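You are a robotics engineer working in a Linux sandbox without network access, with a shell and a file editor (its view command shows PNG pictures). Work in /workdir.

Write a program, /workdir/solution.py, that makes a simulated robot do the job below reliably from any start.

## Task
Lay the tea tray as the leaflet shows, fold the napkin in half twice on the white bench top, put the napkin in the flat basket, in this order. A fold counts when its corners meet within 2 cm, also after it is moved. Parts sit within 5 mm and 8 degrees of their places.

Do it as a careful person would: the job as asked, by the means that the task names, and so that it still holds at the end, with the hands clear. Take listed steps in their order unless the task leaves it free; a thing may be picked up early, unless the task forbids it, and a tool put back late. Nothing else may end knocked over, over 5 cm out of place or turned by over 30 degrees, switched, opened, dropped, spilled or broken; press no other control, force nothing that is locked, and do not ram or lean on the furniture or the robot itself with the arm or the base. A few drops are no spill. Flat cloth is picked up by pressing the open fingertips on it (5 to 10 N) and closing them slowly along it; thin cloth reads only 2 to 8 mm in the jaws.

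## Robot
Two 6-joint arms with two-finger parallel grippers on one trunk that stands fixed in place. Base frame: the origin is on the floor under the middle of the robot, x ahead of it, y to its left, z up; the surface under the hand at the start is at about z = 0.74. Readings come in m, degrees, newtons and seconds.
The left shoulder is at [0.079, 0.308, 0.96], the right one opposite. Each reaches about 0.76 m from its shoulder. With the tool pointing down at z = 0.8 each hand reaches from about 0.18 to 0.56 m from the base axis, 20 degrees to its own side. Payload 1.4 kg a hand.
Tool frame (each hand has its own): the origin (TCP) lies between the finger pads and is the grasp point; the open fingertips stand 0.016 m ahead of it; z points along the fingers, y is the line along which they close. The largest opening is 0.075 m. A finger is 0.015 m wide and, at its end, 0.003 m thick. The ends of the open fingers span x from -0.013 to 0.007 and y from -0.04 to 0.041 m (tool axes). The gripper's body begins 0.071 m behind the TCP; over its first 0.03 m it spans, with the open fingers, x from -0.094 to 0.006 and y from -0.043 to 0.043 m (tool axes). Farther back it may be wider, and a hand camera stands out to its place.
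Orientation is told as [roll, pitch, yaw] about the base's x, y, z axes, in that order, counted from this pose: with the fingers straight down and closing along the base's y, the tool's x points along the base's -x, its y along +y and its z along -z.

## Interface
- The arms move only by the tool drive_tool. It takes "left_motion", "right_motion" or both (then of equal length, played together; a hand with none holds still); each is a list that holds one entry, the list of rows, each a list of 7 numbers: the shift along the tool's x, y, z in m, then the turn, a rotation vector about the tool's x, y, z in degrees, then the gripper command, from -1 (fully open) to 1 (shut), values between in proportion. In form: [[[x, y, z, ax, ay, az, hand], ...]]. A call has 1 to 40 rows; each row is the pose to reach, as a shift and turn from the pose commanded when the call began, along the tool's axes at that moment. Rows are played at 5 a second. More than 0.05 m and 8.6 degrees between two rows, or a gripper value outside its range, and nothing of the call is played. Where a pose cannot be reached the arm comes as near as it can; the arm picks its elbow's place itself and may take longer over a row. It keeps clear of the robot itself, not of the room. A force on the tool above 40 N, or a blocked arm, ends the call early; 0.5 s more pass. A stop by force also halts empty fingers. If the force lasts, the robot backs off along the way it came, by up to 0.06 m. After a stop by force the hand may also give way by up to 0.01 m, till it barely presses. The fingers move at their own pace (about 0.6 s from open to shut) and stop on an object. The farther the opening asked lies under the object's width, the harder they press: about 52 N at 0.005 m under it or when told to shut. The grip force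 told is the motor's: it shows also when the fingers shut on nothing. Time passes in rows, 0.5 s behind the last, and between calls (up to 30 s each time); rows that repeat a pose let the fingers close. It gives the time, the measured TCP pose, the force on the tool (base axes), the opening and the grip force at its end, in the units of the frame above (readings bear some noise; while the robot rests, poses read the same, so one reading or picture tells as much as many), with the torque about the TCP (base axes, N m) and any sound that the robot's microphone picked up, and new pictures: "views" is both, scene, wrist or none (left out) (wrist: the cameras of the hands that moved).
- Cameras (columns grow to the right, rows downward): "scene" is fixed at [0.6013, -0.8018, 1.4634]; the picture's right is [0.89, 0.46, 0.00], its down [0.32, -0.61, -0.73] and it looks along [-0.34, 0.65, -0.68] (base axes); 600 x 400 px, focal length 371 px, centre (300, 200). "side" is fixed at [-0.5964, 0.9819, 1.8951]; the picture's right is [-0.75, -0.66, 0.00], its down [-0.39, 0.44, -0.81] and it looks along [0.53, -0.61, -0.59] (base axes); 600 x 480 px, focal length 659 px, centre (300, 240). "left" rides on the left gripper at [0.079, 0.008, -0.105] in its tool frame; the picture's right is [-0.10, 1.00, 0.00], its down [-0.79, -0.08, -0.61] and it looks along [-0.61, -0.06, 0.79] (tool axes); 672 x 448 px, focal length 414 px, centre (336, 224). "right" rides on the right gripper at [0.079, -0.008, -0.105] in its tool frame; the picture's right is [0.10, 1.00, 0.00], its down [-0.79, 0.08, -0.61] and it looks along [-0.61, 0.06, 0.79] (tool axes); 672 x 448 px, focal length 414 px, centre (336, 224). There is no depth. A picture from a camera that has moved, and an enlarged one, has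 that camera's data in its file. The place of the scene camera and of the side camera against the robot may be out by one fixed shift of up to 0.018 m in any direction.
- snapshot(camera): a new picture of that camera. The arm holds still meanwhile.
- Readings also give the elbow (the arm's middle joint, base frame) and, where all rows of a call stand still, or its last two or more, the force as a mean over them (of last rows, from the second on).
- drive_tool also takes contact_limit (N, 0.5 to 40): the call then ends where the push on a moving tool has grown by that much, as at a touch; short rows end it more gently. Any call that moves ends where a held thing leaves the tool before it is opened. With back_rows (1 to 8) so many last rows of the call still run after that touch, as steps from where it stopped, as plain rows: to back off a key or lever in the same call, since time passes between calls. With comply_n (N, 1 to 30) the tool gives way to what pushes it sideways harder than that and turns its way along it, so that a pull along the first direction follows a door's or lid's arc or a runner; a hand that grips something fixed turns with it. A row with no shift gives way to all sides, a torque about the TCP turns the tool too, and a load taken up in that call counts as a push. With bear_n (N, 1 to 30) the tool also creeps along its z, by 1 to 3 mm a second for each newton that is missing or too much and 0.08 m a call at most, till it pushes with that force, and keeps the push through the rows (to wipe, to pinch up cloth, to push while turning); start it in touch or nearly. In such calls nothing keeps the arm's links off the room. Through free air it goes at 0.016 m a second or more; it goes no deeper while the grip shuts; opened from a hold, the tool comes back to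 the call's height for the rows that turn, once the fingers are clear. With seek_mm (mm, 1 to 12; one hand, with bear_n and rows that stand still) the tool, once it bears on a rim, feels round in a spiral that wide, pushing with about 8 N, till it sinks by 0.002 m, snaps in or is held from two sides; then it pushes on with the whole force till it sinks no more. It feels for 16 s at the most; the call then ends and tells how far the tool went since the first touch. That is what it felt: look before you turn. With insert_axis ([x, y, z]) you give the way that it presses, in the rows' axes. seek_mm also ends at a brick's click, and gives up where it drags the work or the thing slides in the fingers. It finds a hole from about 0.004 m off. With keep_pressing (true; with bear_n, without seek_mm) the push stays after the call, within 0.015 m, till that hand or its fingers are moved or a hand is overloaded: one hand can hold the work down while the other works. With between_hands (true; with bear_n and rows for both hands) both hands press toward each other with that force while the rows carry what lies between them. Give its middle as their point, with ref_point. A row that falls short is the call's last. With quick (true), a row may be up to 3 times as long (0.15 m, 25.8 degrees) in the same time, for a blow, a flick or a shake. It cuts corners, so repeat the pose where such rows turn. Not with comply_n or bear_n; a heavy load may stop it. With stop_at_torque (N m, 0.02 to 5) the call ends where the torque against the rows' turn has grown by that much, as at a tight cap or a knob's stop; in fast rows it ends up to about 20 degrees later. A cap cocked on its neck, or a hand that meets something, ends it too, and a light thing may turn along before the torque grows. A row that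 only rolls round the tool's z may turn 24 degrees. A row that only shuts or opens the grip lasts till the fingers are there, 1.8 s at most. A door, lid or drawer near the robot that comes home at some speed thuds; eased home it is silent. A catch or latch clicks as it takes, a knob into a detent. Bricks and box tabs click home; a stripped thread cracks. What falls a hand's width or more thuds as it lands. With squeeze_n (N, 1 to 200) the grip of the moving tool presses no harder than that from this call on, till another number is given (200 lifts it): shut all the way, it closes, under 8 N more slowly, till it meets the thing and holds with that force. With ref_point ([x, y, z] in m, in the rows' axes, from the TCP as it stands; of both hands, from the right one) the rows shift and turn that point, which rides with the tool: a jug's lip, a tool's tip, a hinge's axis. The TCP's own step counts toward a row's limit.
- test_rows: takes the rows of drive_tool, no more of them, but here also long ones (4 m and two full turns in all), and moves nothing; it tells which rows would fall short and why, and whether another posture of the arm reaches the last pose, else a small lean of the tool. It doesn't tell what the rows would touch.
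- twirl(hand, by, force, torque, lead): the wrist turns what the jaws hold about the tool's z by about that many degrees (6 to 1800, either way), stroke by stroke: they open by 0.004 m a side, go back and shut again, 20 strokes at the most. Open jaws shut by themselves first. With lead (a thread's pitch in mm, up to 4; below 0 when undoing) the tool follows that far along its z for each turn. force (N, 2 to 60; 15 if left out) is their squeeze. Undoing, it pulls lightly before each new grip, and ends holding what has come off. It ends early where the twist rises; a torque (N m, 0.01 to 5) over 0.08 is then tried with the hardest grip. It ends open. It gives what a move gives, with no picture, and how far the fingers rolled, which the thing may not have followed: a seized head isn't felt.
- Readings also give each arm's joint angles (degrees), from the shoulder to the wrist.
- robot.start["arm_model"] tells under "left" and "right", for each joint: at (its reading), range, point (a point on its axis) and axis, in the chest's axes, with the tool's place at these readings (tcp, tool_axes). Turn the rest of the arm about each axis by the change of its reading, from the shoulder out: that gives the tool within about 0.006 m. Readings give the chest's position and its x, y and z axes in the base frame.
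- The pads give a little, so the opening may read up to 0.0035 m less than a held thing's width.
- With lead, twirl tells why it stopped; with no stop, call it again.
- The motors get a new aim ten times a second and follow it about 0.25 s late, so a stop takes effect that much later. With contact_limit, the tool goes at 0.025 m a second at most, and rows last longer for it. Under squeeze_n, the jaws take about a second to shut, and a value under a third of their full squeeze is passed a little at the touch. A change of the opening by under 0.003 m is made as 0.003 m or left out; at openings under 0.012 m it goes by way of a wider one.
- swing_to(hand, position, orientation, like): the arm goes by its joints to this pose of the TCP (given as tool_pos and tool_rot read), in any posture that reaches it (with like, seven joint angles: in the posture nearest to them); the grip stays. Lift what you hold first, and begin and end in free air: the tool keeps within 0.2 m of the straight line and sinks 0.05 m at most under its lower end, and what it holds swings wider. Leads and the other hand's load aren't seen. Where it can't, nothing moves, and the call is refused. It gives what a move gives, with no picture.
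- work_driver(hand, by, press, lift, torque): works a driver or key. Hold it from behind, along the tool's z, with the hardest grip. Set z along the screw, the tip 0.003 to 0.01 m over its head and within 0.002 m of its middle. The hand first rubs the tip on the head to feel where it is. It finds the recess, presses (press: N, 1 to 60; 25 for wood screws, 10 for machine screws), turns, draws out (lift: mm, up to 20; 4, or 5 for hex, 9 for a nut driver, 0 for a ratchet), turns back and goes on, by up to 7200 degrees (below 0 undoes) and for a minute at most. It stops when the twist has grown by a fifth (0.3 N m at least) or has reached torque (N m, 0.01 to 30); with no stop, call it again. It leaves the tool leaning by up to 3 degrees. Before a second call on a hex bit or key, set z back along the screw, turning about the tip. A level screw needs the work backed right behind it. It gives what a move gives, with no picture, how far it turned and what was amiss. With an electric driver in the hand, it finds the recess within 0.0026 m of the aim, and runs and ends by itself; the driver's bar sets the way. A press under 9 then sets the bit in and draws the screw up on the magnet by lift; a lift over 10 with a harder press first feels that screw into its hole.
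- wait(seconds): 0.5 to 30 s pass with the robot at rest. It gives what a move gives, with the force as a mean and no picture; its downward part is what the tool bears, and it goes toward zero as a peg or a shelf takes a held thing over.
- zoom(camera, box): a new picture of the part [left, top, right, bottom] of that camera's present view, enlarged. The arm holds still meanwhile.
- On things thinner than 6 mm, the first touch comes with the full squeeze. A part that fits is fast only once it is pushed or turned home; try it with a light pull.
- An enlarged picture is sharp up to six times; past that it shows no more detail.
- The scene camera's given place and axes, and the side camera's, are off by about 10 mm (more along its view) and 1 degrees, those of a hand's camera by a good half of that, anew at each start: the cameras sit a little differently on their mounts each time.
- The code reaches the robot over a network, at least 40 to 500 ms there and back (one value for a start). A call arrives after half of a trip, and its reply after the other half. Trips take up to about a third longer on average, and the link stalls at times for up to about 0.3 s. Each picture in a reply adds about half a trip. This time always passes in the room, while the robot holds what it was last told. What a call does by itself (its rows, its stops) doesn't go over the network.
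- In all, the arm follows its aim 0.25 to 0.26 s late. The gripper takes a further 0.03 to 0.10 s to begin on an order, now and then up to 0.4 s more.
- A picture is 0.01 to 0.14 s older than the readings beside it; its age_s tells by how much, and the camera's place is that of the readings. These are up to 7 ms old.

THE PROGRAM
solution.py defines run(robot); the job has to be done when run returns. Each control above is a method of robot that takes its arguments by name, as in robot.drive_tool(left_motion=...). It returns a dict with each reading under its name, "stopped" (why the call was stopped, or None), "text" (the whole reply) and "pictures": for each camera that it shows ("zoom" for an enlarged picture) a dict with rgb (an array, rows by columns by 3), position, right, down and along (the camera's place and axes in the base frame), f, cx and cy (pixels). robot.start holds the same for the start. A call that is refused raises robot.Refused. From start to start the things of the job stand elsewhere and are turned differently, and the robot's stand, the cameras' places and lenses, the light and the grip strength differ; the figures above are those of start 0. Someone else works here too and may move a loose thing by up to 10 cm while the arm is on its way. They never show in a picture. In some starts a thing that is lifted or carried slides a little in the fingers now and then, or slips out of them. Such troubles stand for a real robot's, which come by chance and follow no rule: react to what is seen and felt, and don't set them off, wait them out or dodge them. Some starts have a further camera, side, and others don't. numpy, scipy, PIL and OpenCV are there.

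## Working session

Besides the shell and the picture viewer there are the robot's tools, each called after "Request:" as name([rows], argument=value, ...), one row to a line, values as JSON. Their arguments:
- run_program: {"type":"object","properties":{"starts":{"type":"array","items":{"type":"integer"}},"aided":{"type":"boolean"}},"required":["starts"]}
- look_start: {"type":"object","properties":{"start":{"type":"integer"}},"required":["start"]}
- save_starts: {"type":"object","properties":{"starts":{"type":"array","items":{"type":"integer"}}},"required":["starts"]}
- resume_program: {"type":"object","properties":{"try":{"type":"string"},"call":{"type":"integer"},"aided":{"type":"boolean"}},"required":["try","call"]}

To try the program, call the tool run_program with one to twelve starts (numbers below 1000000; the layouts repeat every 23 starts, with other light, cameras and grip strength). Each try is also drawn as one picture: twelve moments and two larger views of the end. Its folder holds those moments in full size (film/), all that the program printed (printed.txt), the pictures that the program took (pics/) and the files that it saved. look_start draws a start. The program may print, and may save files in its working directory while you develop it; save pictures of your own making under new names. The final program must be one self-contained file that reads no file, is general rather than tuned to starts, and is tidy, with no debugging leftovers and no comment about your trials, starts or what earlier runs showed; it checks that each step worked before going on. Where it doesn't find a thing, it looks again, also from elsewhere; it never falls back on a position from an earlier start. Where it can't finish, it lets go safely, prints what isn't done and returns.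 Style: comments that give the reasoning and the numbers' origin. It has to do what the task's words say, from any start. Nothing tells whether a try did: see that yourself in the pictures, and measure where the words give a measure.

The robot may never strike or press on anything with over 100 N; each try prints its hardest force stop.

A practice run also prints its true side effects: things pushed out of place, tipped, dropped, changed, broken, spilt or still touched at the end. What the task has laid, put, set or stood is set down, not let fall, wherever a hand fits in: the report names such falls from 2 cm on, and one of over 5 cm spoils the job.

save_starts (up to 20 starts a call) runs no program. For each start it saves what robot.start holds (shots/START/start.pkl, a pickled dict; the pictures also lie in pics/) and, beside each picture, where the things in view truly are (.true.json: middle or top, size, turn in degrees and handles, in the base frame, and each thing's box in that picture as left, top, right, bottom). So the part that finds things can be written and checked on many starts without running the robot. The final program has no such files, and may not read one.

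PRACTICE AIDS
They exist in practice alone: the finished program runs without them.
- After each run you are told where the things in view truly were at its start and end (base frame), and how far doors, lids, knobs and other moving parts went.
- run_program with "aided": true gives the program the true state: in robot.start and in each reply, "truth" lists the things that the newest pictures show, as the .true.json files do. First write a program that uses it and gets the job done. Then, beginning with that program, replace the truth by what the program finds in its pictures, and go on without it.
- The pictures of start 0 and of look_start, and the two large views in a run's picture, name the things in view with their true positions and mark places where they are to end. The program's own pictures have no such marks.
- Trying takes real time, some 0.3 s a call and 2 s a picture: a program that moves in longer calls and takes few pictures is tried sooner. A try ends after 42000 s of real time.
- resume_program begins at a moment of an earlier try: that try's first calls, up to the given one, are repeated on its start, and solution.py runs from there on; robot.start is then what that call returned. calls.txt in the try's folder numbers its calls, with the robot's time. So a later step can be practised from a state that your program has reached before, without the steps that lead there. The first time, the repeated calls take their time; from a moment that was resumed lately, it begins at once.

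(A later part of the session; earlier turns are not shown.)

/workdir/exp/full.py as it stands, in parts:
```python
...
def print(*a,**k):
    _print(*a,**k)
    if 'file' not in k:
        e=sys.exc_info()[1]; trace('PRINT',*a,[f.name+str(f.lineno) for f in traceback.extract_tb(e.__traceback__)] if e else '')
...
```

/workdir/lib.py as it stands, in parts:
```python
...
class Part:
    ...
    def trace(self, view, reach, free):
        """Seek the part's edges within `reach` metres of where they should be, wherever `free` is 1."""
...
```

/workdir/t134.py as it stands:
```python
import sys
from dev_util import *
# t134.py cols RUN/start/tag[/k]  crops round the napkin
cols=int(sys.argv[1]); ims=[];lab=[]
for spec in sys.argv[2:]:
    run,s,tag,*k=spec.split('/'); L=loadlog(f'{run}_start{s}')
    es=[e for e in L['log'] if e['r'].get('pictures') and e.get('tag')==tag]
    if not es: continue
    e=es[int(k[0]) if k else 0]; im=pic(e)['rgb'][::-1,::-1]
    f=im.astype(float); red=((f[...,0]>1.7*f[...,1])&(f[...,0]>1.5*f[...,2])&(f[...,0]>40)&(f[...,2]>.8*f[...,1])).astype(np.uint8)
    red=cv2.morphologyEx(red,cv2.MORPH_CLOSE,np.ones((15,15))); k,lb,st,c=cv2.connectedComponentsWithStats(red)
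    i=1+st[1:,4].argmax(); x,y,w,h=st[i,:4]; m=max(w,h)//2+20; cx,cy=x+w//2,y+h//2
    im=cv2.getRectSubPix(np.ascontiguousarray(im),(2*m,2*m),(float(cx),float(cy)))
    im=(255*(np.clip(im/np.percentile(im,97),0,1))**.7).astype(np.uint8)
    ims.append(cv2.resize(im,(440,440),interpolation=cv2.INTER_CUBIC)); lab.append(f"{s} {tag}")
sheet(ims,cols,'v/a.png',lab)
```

```bash
cd /workdir; for s in 239 245 250 211 212; do echo == $s; sed -n '/VARIANT 0 corner/,/VARIANT 0 stow/p' runs/046_start$s/trace.txt | grep -v -E "CLOTH|unmoved" | cut -c1-130; done;  python3 t108.py 043 045; python3 t134.py 3 046/232/shut 046/232/up 046/239/up 046/245/up 046/250/up 046/250/shut
```

```text
== 239
81 VARIANT 0 corner 18 35
81 packet [4,-3,-1] [0,-1,0] [-6,7,0] [2,-3,2] at [11,157,2] MAX 14 75.0 74.6 
81 cost 0.0 [45.,0.,90.]
90 slow 0.0
91 EMPTY the right hand has not got hold of the napkin
99 VARIANT 0 stow
== 245
80 VARIANT 0 corner 12 25
80 packet [0,-6,-2] [-3,-2,-1] [-5,8,-1] [8,0,3] at [2,147,3] MAX 15 75.1 74.5 
80 cost 1.0 [45.,0.,90.]
90 slow 0.0
91 EMPTY the right hand has not got hold of the napkin
101 VARIANT 0 stow
== 250
94 VARIANT 0 corner 18 25
94 packet [4,-5,-1] [-2,1,-1] [-8,4,-1] [7,0,3] at [-1,148,2] MAX 16 75.0 75.0 
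94 cost 0.0 [45.,0.,90.]
106 slow 2.4
107 gripped [3,-6,-1] [-5,0,-1] [-13,5,-1] [16,1,3] at [8,147,2] MAX 29 75.0 2.4 
109 in [5,-7,-1] [-6,0,-1] [-14,3,-1] [15,4,3] at [28,120,2] MAX 28 75.0 2.1 
114 done [5,-7,-1] [-5,-1,-1] [-14,2,-1] [14,5,3] at [28,118,2] MAX 28 75.0 40.3 
120 VARIANT 0 stow
== 211
== 212
79 VARIANT 0 corner 18 35
79 packet [7,1,-1] [0,1,-1] [-7,3,-1] [1,-5,2] at [8,154,2] MAX 14 74.9 74.9 
79 cost 0.0 [45.,0.,90.]
91 slow 0.0
92 EMPTY the right hand has not got hold of the napkin
100 VARIANT 0 stow
100 1/35/0.075/10/10/40 20 43[20 -4] | ent 19 dow 19 low 22 gri 21 STOP GAVE
101 1/35/0.075/6/16/40 11 43[3 -7] | ent 11 dow 11 low 12 gri 12 in 14 don 13
101 1/35/0.075/6/16/40 13 43[11 -8] | ent 13 dow 13 low 12 gri 13 in 14 don 16
101 1/35/0.075/6/16/40 16 43[12 -7] | ent 16 dow 16 low 16 gri 17 STOP GAVE
102 0/35/0.064/-30/12/40 13 43[5 -9] | ent 13 low 13 gri 13 in 13 don 13
102 0/35/0.064/-30/12/40 13 43[ 8 -10] | ent 13 low 13 gri 13 in 14 don 14
102 0/35/0.064/-30/12/40 14 43[ 7 -10] | ent 14 low 13 gri 13 ent 15 in 16 bas 16
103 1/48/0.064/13/14/40 13 43[10 -7] | ent 12 dow 12 low 12 gri 18 in 24 don 20
103 1/48/0.064/13/14/40 20 43[19 -7] | ent 20 dow 20 low 20 gri 21 in 29 don 29
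103 1/48/0.064/13/14/40 29 43[29 -5] | ent 30 dow 29 low 29 gri 29 ent 31 in 33 bas 32
104 1/35/0.075/10/10/40 10 43[7 -8] | ent 10 dow 10 low 10 gri 12 in 13 don 13
104 1/35/0.075/10/10/40 13 43[9 -7] | ent 13 dow 12 low 13 gri 14 in 15 don 17
104 1/35/0.075/10/10/40 17 43[11 -6] | ent 17 dow 18 low 18 gri 21 STOP GAVE
106 1/35/0.075/6/16/40 11 43[8 -9] | ent 10 dow 11 low 11 gri 11 STOP GAVE
107 0/35/0.064/-30/12/40 19 43[9 -6] | ent 19 low 20 gri 20 in 19 don 20
107 0/35/0.064/-30/12/40 20 43[8 -7] | ent 20 low 20 gri 20 in 21 don 21
107 0/35/0.064/-30/12/40 21 43[10 -8] | ent 21 low 21 gri 20 ent 20 in 19 bas 19
108 1/48/0.064/13/14/40 11 43[8 -8] | ent 11 dow 10 low 10 gri 12 in 15 don 14
108 1/48/0.064/13/14/40 14 43[11 -8] | ent 15 dow 14 low 14 gri 15 STOP GAVE
109 1/35/0.075/10/10/40 11 43[9 -8] | ent 11 dow 11 low 11 gri 13 in 20 don 20
109 1/35/0.075/10/10/40 20 43[12 -6] | ent 20 dow 20 low 20 gri 20 in 24 don 28
109 1/35/0.075/10/10/40 28 43[13 -7] | ent 28 dow 27 low 28 gri 29 ent 28 in 29 bas 31
111 1/35/0.075/6/16/40 15 43[7 -8] | ent 16 dow 15 low 15 gri 14 in 19 don 18
111 1/35/0.075/6/16/40 18 43[9 -7] | ent 17 dow 17 low 17 gri 17 in 22 don 24
111 1/35/0.075/6/16/40 24 43[10 -7] | ent 24 dow 25 low 25 gri 24 ent 26 in 29 bas 30
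112 0/35/0.064/-30/12/40 12 43[ 7 -10] | ent 12 low 12 gri 13 in 14 don 15
112 0/35/0.064/-30/12/40 15 43[11 -10] | ent 15 low 15 gri 15 in 15 don 14
112 0/35/0.064/-30/12/40 14 43[11 -9] | ent 14 low 14 gri 16 ent 15 in 19 bas 18
t21 1/48/0.064/13/14/40  9 43[8 -5] | ent 9 dow 9 low 10 gri 12 in 19 don 17
t21 1/48/0.064/13/14/40 17 43[17 -4] | ent 18 dow 18 low 18 gri 18 STOP GAVE
210 30/40    10 43[8 -7] | dow +0,-2;+0,+2 low +5,-5;+0,-0 gri +5,-1;-2,-3 g1.8 m23  in +2,+2;+2,-0 don +0,+0;+0,+2 m24
210 20/76    24 43[19 -16] | dow +0,+0;+0,+0 low +12,+3;+0,-0 gri +0,+2;+0,-1 g1.8 m32  in +0,+0;+0,+0 don +1,+2;+0,+0 m33
210 20/40    33 43[31 -12] | dow +0,+0;+0,+0 low +2,+5;-1,-7 gri +0,+0;+0,+0 g1.8 m34  in +0,-3;+0,+1 don +0,-2;+0,+0 m34
210 30/76    34 43[33 -9] | dow +0,+0;+0,+0 low +1,+0;+0,+0 gri -2,+1;+2,+0 g1.7 m33  ent 34 in 33 bas 33
211 20/76    29 43[22  3] | dow +1,-1;+0,+1 low +8,+4;+2,-3 gri -5,-1;-0,-1 g2.1 m33  in +1,+0;+0,-6 don -1,+3;-1,+2 m32
211 20/40    32 43[27  4] | dow +0,+1;-0,+3 low +1,+1;-1,+0 gri -4,+4;+6,-4 g1.8 m35  in -2,+6;-1,-0 don -2,+1;+1,+0 m34
211 30/76    34 43[25  5] | dow +0,+1;-2,+0 low +4,+1;+0,-1 EMPTY gri +3,+3;-0,-1 g57.9 m40 
211 30/40    40 43[32 13] | dow -2,-1;+1,+2 low +2,+2;-0,-0 gri +2,-2;-2,+0 g1.9 m41  ent 41 in 42 bas 42
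230 20/40    29 43[ 0 -10] | dow +0,+1;+2,-1 low +1,+1;+0,+0 gri -1,+0;+2,-2 g2.9 m31  in +0,+2;-2,+2 don +0,+0;+0,+0 m31
230 30/76    31 43[-1 -7] | dow -2,-1;-3,-11 low +3,+5;-0,-2 gri +16,+6;+0,+2 g1.7 m34  in +1,+0;+0,+2 don +0,+1;-2,+0 m34
230 30/40    34 43[18  2] | dow -2,+3;+1,-4 low -2,-12;-6,-10 gri +3,-3;-1,-2 g1.8 m36  in +0,+3;-2,-1 don -1,+3;-1,+0 m30
230 20/76    30 43[15 -4] | dow -2,-1;+1,-2 low +1,+2;+0,+0 gri +2,+0;+0,+0 g1.8 m31  ent 26 in 29 bas 29
232 30/76    15 43[ 8 -10] | dow +0,+0;+0,+0 low +13,+3;+2,-2 gri +2,+1;-1,+1 g2.0 m23  in +1,+4;-2,-4 don -2,-1;+1,+1 m22
232 30/40    22 43[21 -7] | dow +0,+0;+0,+0 low +5,+0;+0,+0 gri +0,+0;+0,-2 g1.7 m26  in +0,+3;+2,-6 don +0,+1;+0,+0 m26
232 20/76    26 43[25 -6] | dow +0,+0;+0,+0 low +8,+3;+0,-1 gri +3,+2;-0,+0 g1.7 m36  in +6,+1;+0,+0 don +0,+0;-0,+0 m41
232 20/40    41 43[42  0] | dow +0,+0;+0,+0 low +0,+6;+0,-12 gri +0,-2;-0,+3 g1.7 m42  ent 43 in 43 bas 43
235 30/40    13 43[11 -7] | dow +0,+0;+0,+0 low +6,-3;-1,-1 gri +6,+1;-1,-2 g1.9 m24  in +0,+3;+4,-4 don -1,+0;-0,+2 m23
235 20/76    23 43[21 -9] | dow +0,+0;+0,+0 low +4,+5;+0,+0 gri +7,+4;-0,-1 g1.9 m31  in +6,+6;+1,+0 don -1,+2;-0,-0 m37
235 20/40    37 43[37  4] | dow +5,+1;-1,+0 low +2,+5;+1,+0 gri +1,+3;-2,-0 g1.9 m46  in +0,+2;-0,-3 don +0,-2;+0,+1 m46
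235 30/76    46 43[45  9] | dow +0,+1;+0,+0 low +2,+2;-1,-0 gri -2,+2;+1,-1 g1.9 m47  ent 50 in 48 bas 48
239 20/40    12 43[ 6 -10] | dow -1,+0;-0,+0 low +10,-8;-7,-24 gri +3,+1;-0,-20 g1.5 m51  in +2,+7;+13,-4 don -2,-1;-3,+2 m49
239 30/76    49 43[12 -18] | dow -3,+1;+0,+0 low +14,+12;+3,+4 gri +8,+3;+2,-3 g2.2 m37  in +6,-8;+2,+0 don -5,+2;-2,-1 m44
239 30/40    44 43[31 -14] | dow -1,+0;+1,+2 low +0,+0;+2,+2 gri -1,-1;+0,-0 g2.2 m42  in +3,+0;-2,+0 don -2,-4;-1,+4 m41
239 20/76    41 43[30 -18] | dow +0,+0;+0,+0 low +7,+8;+3,+2 gri +0,+1;+1,-2 g1.8 m38  ent 51 in 52 bas 49
242 30/76    16 43[ 3 -16] | dow +0,+0;-1,-2 low +18,-1;+0,+1 gri +6,-2;-4,-0 g1.8 m33  in +1,+1;-1,+0 don +0,+2;-3,-0 m32
242 30/40    32 43[25 -19] | dow +0,+0;+0,+0 low +0,+2;+0,-1 gri +2,-1;-1,-0 g1.9 m32  in +2,+0;+1,-4 don -1,+2;-0,-1 m31
242 20/76    31 43[26 -16] | dow +0,+0;+0,+0 low +3,+2;-0,+0 gri +2,-1;+1,+0 g1.6 m34  in +3,+3;-0,-0 don -4,+1;+0,+0 m32
242 20/40    32 43[30 -12] | dow +9,+3;+0,+0 low +2,+2;-1,-0 gri +0,+0;+0,+0 g1.9 m41  ent 43 in 47 bas 47
245 20/76    15 43[9 -8] | dow +2,+0;-0,-2 low +4,+2;+0,+0 gri +1,+2;+0,-1 g1.7 m15  in +0,+1;+0,-2 don -1,+2;-0,-2 m17
245 20/40    17 43[14 -6] | dow +0,+0;+0,+0 low +9,-1;-2,-4 gri -8,+7;+12,-22 g1.7 m28  in -2,+3;+3,-1 don -1,-1;+0,+2 m26
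245 30/76    26 43[12 -3] | dow +2,+3;-4,+2 low +9,+2;+0,-0 gri +9,-2;+2,-2 g2.0 m32  in +12,+8;+0,+2 don -6,+3;-2,-0 m40
245 30/40    40 43[39 11] | dow +1,-2;+0,+1 low -2,+2;+1,-2 gri +1,-2;-4,+0 g1.7 m40  ent 48 in 44 bas 44
247 20/40     9 43[6 -8] | dow +1,+1;+0,+0 low +14,-1;-1,+2 gri +3,+1;+0,-2 g1.4 m25  in +2,+2;-1,-7 don -1,-2;-0,+0 m26
247 30/76    26 43[24 -10] | dow +0,+0;+0,+0 low +1,+3;+10,+2 gri +1,+0;+14,+10 g2.5 m48  in +4,+4;+4,+1 don -4,-2;+0,+2 m54
247 30/40    54 43[25 -7] | dow +0,+0;+0,+0 low +0,-1;-2,+0 gri +1,-2;-2,-2 g2.5 m50  in -1,-2;-0,-3 don -2,+3;+1,+2 m48
247 20/76    48 43[23 -9] | dow +0,+0;+0,+0 low +0,+0;+0,+0 gri +8,-3;-0,-1 g1.4 m57  ent 63 in 54 bas 48
250 30/76    13 43[11 -9] | dow +0,+2;+0,-1 low +5,-8;+0,+0 gri +7,-8;-1,+0 g2.3 m32  in +1,+2;-1,-1 don -2,+2;+1,+0 m29
250 30/40    29 43[20 -21] | dow +0,+0;+0,+0 low +2,+4;-0,-0 gri +2,+2;-1,-2 g1.8 m28  in +2,+2;+0,-2 don -1,-1;+0,+2 m28
250 20/76    28 43[23 -17] | dow +0,+1;+0,-1 low +13,+13;-2,-1 gri +1,+2;+0,+0 g1.7 m36  in -2,+1;+2,-2 don -1,-1;-0,+2 m34
250 20/40    34 43[34 -3] | dow +0,+0;-0,-2 low +4,+6;-2,-7 gri +0,+0;+0,+2 g1.7 m38  ent 39 in 41 bas 42
```

View /workdir/v/a.png

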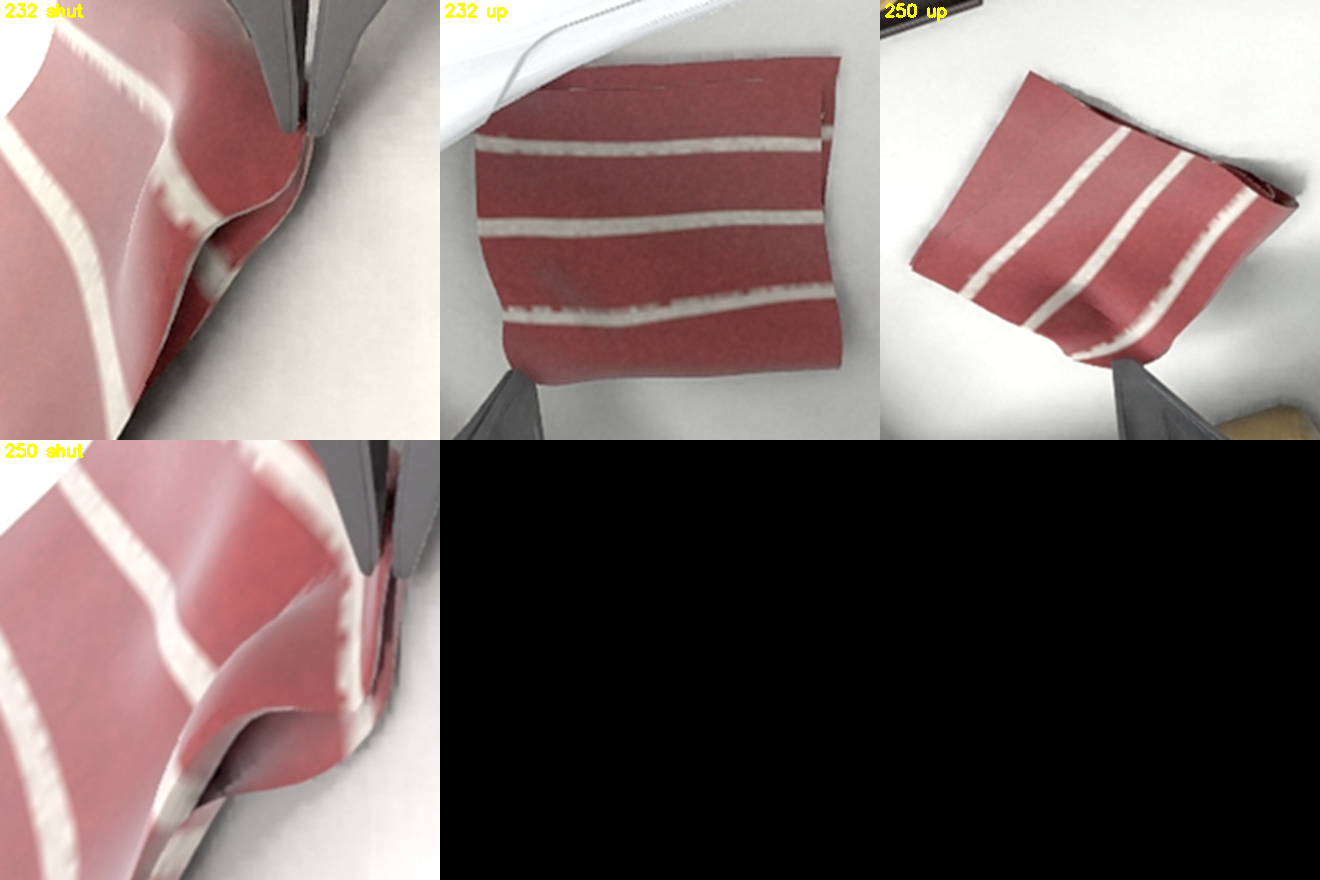

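```bash
cd /workdir; cat > t135.py <<'E'
import glob,re,sys,numpy as np
def parse(l):
    v=[list(map(int,m.split(','))) for m in re.findall(r'\[(-?\d+,-?\d+,-?\d+)\]',l)]
    w=l.split('MAX')[1].split()
    return np.array(v[:4],float),np.array(v[4]),int(w[0]),w[2],(float(w[3]) if len(w)>3 else np.nan)
def f(P): 
    b,t=P[0]-P[1],P[3]-P[2]; o=P[2]-P[1]
    return '%3d,%3d|%3d,%3d|%3d,%3d'%(b[0],b[1],t[0],t[1],o[0],o[1])
for run in sys.argv[1:]:
  for d in sorted(glob.glob(f'runs/{run}_start*')):
    var=''; row=''
    for l in open(d+'/trace.txt'):
        w=l.split()
        if len(w)<2: continue
        if w[1]=='VARIANT': var='/'.join(w[3:])
        if w[1]=='EMPTY' or (w[1]=='slow' and w[2]=='0.0' and len(w)==3 and row): row+=' E'
        if 'MAX' not in l: continue
        P,at,m,g,cr=parse(l)
        if w[1]=='packet':
            if row: print(row)
            row=f"{d[5:].replace('_start','/')} {var:20s} cr-L1 {cr-at[0]-P[0,0]:4.0f} {f(P)}"; P0=P; at0=at
        elif row and w[1] in('gripped','done','basket'):
            if w[1]=='basket': P=np.c_[-P[:,1],P[:,0],P[:,2]]
            row+=f" {w[1][:2]}{f(P-P0)}"+(f' g{g} mv{at[0]-at0[0]}' if w[1]=='gripped' else f' m{m}')
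    if row: print(row)
E
python3 t135.py 043 044; sed -n 1,200p exp/zd.py
```

```text
043/100 1/35/0.075/10/10/40  cr-L1  140  -2,  0| 20, -4| -3,  4 gr -1, -1|  1, -1|  0, -1 g2.7 mv-2
043/101 1/35/0.075/6/16/40   cr-L1  137   4,  1|  3, -7|  4, 11 gr  0,  0|  1, -2|  0,  1 g2.5 mv1 do  0,  0|  8,  0| -2, -2 m13
043/101 1/35/0.075/6/16/40   cr-L1  132   4,  1| 11, -8|  2,  9 gr  0,  0| -1, -1|  1,  1 g2.8 mv2 do  0,  0|  0,  0|  3, -2 m16
043/101 1/35/0.075/6/16/40   cr-L1  140   4,  1| 12, -7|  4,  7 gr -1,  1| -1, -1|  1,  2 g3.2 mv2
043/102 0/35/0.064/-30/12/40 cr-L1  136   5,  1|  5, -9| -5,  8 E gr  1,  1|  3, -1|  0,  2 g0.0 mv1 do  1,  1|  3, -1|  0,  2 m13
043/102 0/35/0.064/-30/12/40 cr-L1  131   6,  2|  8,-10| -5, 10 E gr -1, -2| -2,  0|  0, -1 g0.0 mv0 do  0, -2| -1,  0|  0, -1 m14
043/102 0/35/0.064/-30/12/40 cr-L1  131   6,  0|  7,-10| -5,  9 gr -1,  2|  0,  0|  1,  3 g1.8 mv0 ba -2,  1|  5,  3| -5,  2 m16
043/103 1/48/0.064/13/14/40  cr-L1  140   8, -3| 10, -7| -3,  5 gr -1,  0|  7,  0|  1,  2 g1.6 mv0 do -1,  2| 10,  2|  1,  4 m20
043/103 1/48/0.064/13/14/40  cr-L1  140   7, -2| 19, -7| -1,  9 gr  0,  0|  2,  1|  1,  1 g2.3 mv2 do  0, -1| 10, -1| -1,  0 m29
043/103 1/48/0.064/13/14/40  cr-L1  133   8, -2| 29, -5| -2,  9 gr  0,  0|  0, -3|  1,  0 g2.0 mv-4 ba -4,  0|  3,  0|  2, -1 m32
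043/104 1/35/0.075/10/10/40  cr-L1  134   4,  0|  7, -8| -5,  4 gr  0,  0|  3,  1|  0,  0 g1.8 mv0 do  0,  1|  2,  1|  8, -1 m13
043/104 1/35/0.075/10/10/40  cr-L1  128   4,  1|  9, -7|  3,  3 gr  0, -2|  1,  1|  0, -2 g2.5 mv2 do  1, -2|  0, -1|  4, -3 m17
043/104 1/35/0.075/10/10/40  cr-L1  138   5,  0| 11, -6|  6,  1 gr  0,  0| -2, -6|  3, -1 g3.1 mv-1
043/106 1/35/0.075/6/16/40   cr-L1  140   2, -1|  8, -9| -3,  3 gr -1,  0|  1,  1|  0, -1 g2.6 mv1
043/107 0/35/0.064/-30/12/40 cr-L1  146  16,  3|  9, -6| -2,  9 gr  1,  1|  0, -1| -1,  2 g1.8 mv-1 do  1,  0|  0, -1| -1,  1 m20
043/107 0/35/0.064/-30/12/40 cr-L1  132  17,  3|  8, -7| -2, 10 gr -1,  0|  2,  1| -1,  0 g2.5 mv-1 do -1, -1|  1, -1| -1,  1 m21
043/107 0/35/0.064/-30/12/40 cr-L1  132  16,  2| 10, -8| -3, 11 gr  0,  1| -2,  1|  1, -1 g2.6 mv-1 ba -1,  0| -2, -2|  1,  1 m19
043/108 1/48/0.064/13/14/40  cr-L1  139   3, -2|  8, -8| -3,  7 gr  1,  1|  2, -1|  0,  2 g2.1 mv0 do  0,  0|  5,  2| -1, -3 m14
043/108 1/48/0.064/13/14/40  cr-L1  126   3, -4| 11, -8| -3,  4 gr  0,  2|  2,  0| -1,  1 g2.7 mv0
043/109 1/35/0.075/10/10/40  cr-L1  141   6, -2|  9, -8|  0,  7 gr  0, -1|  2,  1|  1,  0 g2.2 mv3 do -1,  0|  2,  0|  8, -4 m20
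043/109 1/35/0.075/10/10/40  cr-L1  142   6, -2| 12, -6|  9,  4 gr  0,  0|  0,  0|  0,  0 g2.6 mv1 do  1,  0|  1, -1|  5, -4 m28
043/109 1/35/0.075/10/10/40  cr-L1  150   7, -1| 13, -7| 14,  2 gr  0,  0| -2, -6|  1, -1 g2.6 mv1 ba  0,  1| -3, -5|  5, -2 m31
043/111 1/35/0.075/6/16/40   cr-L1  133  10,  1|  7, -8| -6,  0 gr -1,  1|  2,  2|  1, -2 g2.4 mv1 do -1, -1|  1,  0| 11, -4 m18
043/111 1/35/0.075/6/16/40   cr-L1  136  10,  2|  9, -7|  6, -3 gr -1, -1|  0,  0| -1,  0 g2.9 mv1 do -1, -1|  0, -1|  5, -3 m24
043/111 1/35/0.075/6/16/40   cr-L1  146   9,  2| 10, -7| 12, -5 gr -1,  0|  0, -1| -1,  0 g2.9 mv1 ba -2, -2| -1, -2|  6,  0 m30
043/112 0/35/0.064/-30/12/40 cr-L1  140  -1, -3|  7,-10| -3, -1 gr  2,  2|  3,  1|  0,  0 g2.3 mv-4 do  2,  2|  5,  0| -1,  1 m15
043/112 0/35/0.064/-30/12/40 cr-L1  135   1, -1| 11,-10| -4,  0 gr  0,  0|  0, -1|  0,  0 g2.5 mv-2 do -1,  0|  0,  1| -1, -1 m14
043/112 0/35/0.064/-30/12/40 cr-L1  137   1, -1| 11, -9| -4, -1 gr  0, -1|  2, -1| -1, -1 g2.7 mv0 ba -2,  0|  5,  1|  1,  0 m18
043/21 1/48/0.064/13/14/40  cr-L1  139   5,  0|  8, -5| -1,  5 gr  1,  0|  3,  0|  2,  2 g2.0 mv0 do -1, -1|  9,  0|  2,  2 m17
043/21 1/48/0.064/13/14/40  cr-L1  138   4,  0| 17, -4|  0,  8 gr  1,  1|  0,  1|  1, -1 g2.2 mv-1
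044/230                      cr-L1  121  -9, 12| 23, 12|-15,  2 gr  0, -2|  2, -2|  1,  0 g1.8 mv-3 ba  0,  8|  5,  4|  3,  0 m31
044/232                      cr-L1  133  -1, 11|  1,-15|  6, 26 gr  2,  1|  2, -2|  4,  1 g1.7 mv1 ba  3, -1| 19,  7|  1, -5 m29
044/235                      cr-L1  133  10,  1| 12, -7|-11,  1 E
044/235                      cr-L1  134   9,  1| 13, -7|-11,  1 gr  1, -1| -1, -1|  0,  1 g0.7 mv-2
044/235                      cr-L1  136   9,  1| 13, -7|-11,  1 E
044/235                      cr-L1  134   9,  0| 13, -7|-11,  0 E ba  0,  5|  2,  6|  1, -4 m21
044/236                      cr-L1  135   9,  0| 10,-10| -3,  9 E
044/236                      cr-L1  136   9,  0| 10, -9| -4,  8 E
044/236                      cr-L1  136   8, -1| 10,-10| -3,  8 E
044/236                      cr-L1  134   9,  0| 11, -8| -4,  8 E ba -1,  4|  3,  6| -3, -3 m14
044/239                      cr-L1  135   1,  1|  3, -9|  8, 12 gr  0,  0| 10, -3| -5, -5 g2.0 mv-9 ba  0,  0| 25,  3| -8,-11 m28
044/250                      cr-L1  134   5, -2|  7, -8| -2, 11 gr  0,  3| 12, -1|  0,  3 g1.7 mv-12 ba  1,  2| 37,  8| -1, -3 m44
USE='100 101 102 103 104 106 107 108 109 111 112 21'.split()
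# pin, lean, gap, start depth, end depth, along
VAR=[(1,35,.075,10,10,40),(1,35,.075,6,16,40),(0,35,.064,-30,12,40),(1,48,.064,13,14,40)]
def choose(k):
    global PIN,LEAN,PACKET_GAP,START,BITE_DEPTH,BITE_ALONG
    PIN,LEAN,PACKET_GAP,START,BITE_DEPTH,BITE_ALONG=VAR[k%len(VAR)]; trace('VARIANT',k%len(VAR),*VAR[k%len(VAR)])
def short_of(pinch,by): return pinch.opened(PACKET_GAP).shifted(-by*flat(pinch.way))
def scoop_company(pinch):
    beside=short_of(pinch,max(BITE_DEPTH+20,BITE_DEPTH-START)/1e3)
    return [short_of(pinch,(BITE_DEPTH-START)/1e3),beside,beside.shifted(.04*UP)]
def plan_stow(planner, packet, limit=np.inf, crease=152):
    (left,right), way_in, leeway = planner.gauges, lane(planner.room), ((), (-10, 10), (10, 20, -10, -20), ())
    pin=Station(packet.pinch(left,40,72,4,-90,30,0,0),((15,-15,30,-30),(-10,10),(),()),.07,lambda p:raised([p],.04))
    grip = packet.pinch(right, crease - BITE_DEPTH, BITE_ALONG, 1, 90, LEAN, 0, 90)
    stages = [[pin,Station(grip, ((), (), (10, -10, -20), ()), PACKET_GAP, scoop_company)],
                [Station(packet.pinch(right, crease - BITE_DEPTH + 8, BITE_ALONG, 22, 90, 35, 0, 90), leeway)]]
    stages += [[Station(way_in.pinch(right, 0, v, z, SLANT, lean, 0, 90), leeway)] for v, z, lean in INTO_BASKET]
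    return planner.arrange(stages, limit)
def take_packet(room,packet,pin,grip):
    left,right=room.body.arms
    start,beside,above=scoop_company(grip)
    if PIN: room.park(right); hover(room,pin.shifted(.04*UP),.07)
    else: room.park(left)
    hover(room,above,PACKET_GAP)
    LOG[0].tag='above'; check_unmoved(room,right); LOG[0].tag=''
    move(room,[raised([beside],.008)]); room.body.settle([right],.001,3)
    move(room,[raised([beside],-.007)]*2,.004); feel_bench(right,beside.tips[2]-grip.tips[2])
    move(room,[raised([beside],.005),raised([start],.002)],.005); room.body.settle([right],.001,2)
    probe('entry',packet); picture('slid',None,right)
    if PIN:
        move(room,[raised([pin],.012),raised([pin],-.004)],.005); press(room,[pin._replace(tips=at_height(pin.tips,BENCH))],7); probe('down',packet); trace('pin force',np.round(left.force,1))
    change_jaws(room,[grip.opened(.012)],.012); probe('low',packet); picture('closing',None,right)
    shut(room,[grip]); probe('gripped',packet); picture('shut',None,right)
    if PIN:
        move(room,[raised([pin],.04)],.008); room.park(left)
@guarded
def run(robot,room,n):
    i=USE.index(n) if n in USE else 0; choose(i); PICS[0]=False; TRUST[0]=1e9; right=room.body.right
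    room.napkin=Sheet(at_height(nap(robot).mean(0),BENCH),0.)
    globals()['was_moved']=lambda room,thing:False
    fold_napkin(room)
    for k in range(3):
        packet=room.cloth.near_left(room.napkin.way)
        crease=packet.local(room.cloth.hem(packet.at(100,BITE_ALONG),packet.u))[0]; probe('packet',packet,crease)
        plan=plan_stow(Planner(room),packet,crease=crease); stages=plan.stages
        if not stages: trace('no plan'); return
        pin,grip=stages[0]; trace('cost',round(plan.cost,1),'pin',np.degrees([pin.way-packet.way,pin.lean]).round(),'tilt',round(np.degrees(grip.tilt)))
        take_packet(room,packet,pin,grip)
        if k==2: break
        move(room,stages[1:2],.008); up=stages[1][0].shifted(.025*UP+.015*packet.u); move(room,[[up]],.008); probe('in',packet)
        end=grip.shifted(.009*UP+.02*packet.u)._replace(lean=rad(25)); move(room,[[end]],.008)
        let_go(room,[end],.04); move(room,[raised([right.pinch],.03)]); probe('done',packet)
        find_napkin(room,BENCH+.005)
    move(room,stages[1:2],.008); move(room,stages[2:3],.01); probe('entry',basket_sheet(room))
    move(room,stages[3:-1]); move(room,stages[-1:],.008); probe('in',basket_sheet(room)); let_go(room,stages[-1],.04)
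    room.park(right); probe('basket',basket_sheet(room)); robot.tag='basketview'; list(looks_at(room,room.basket.place,[0],0,.36))
```

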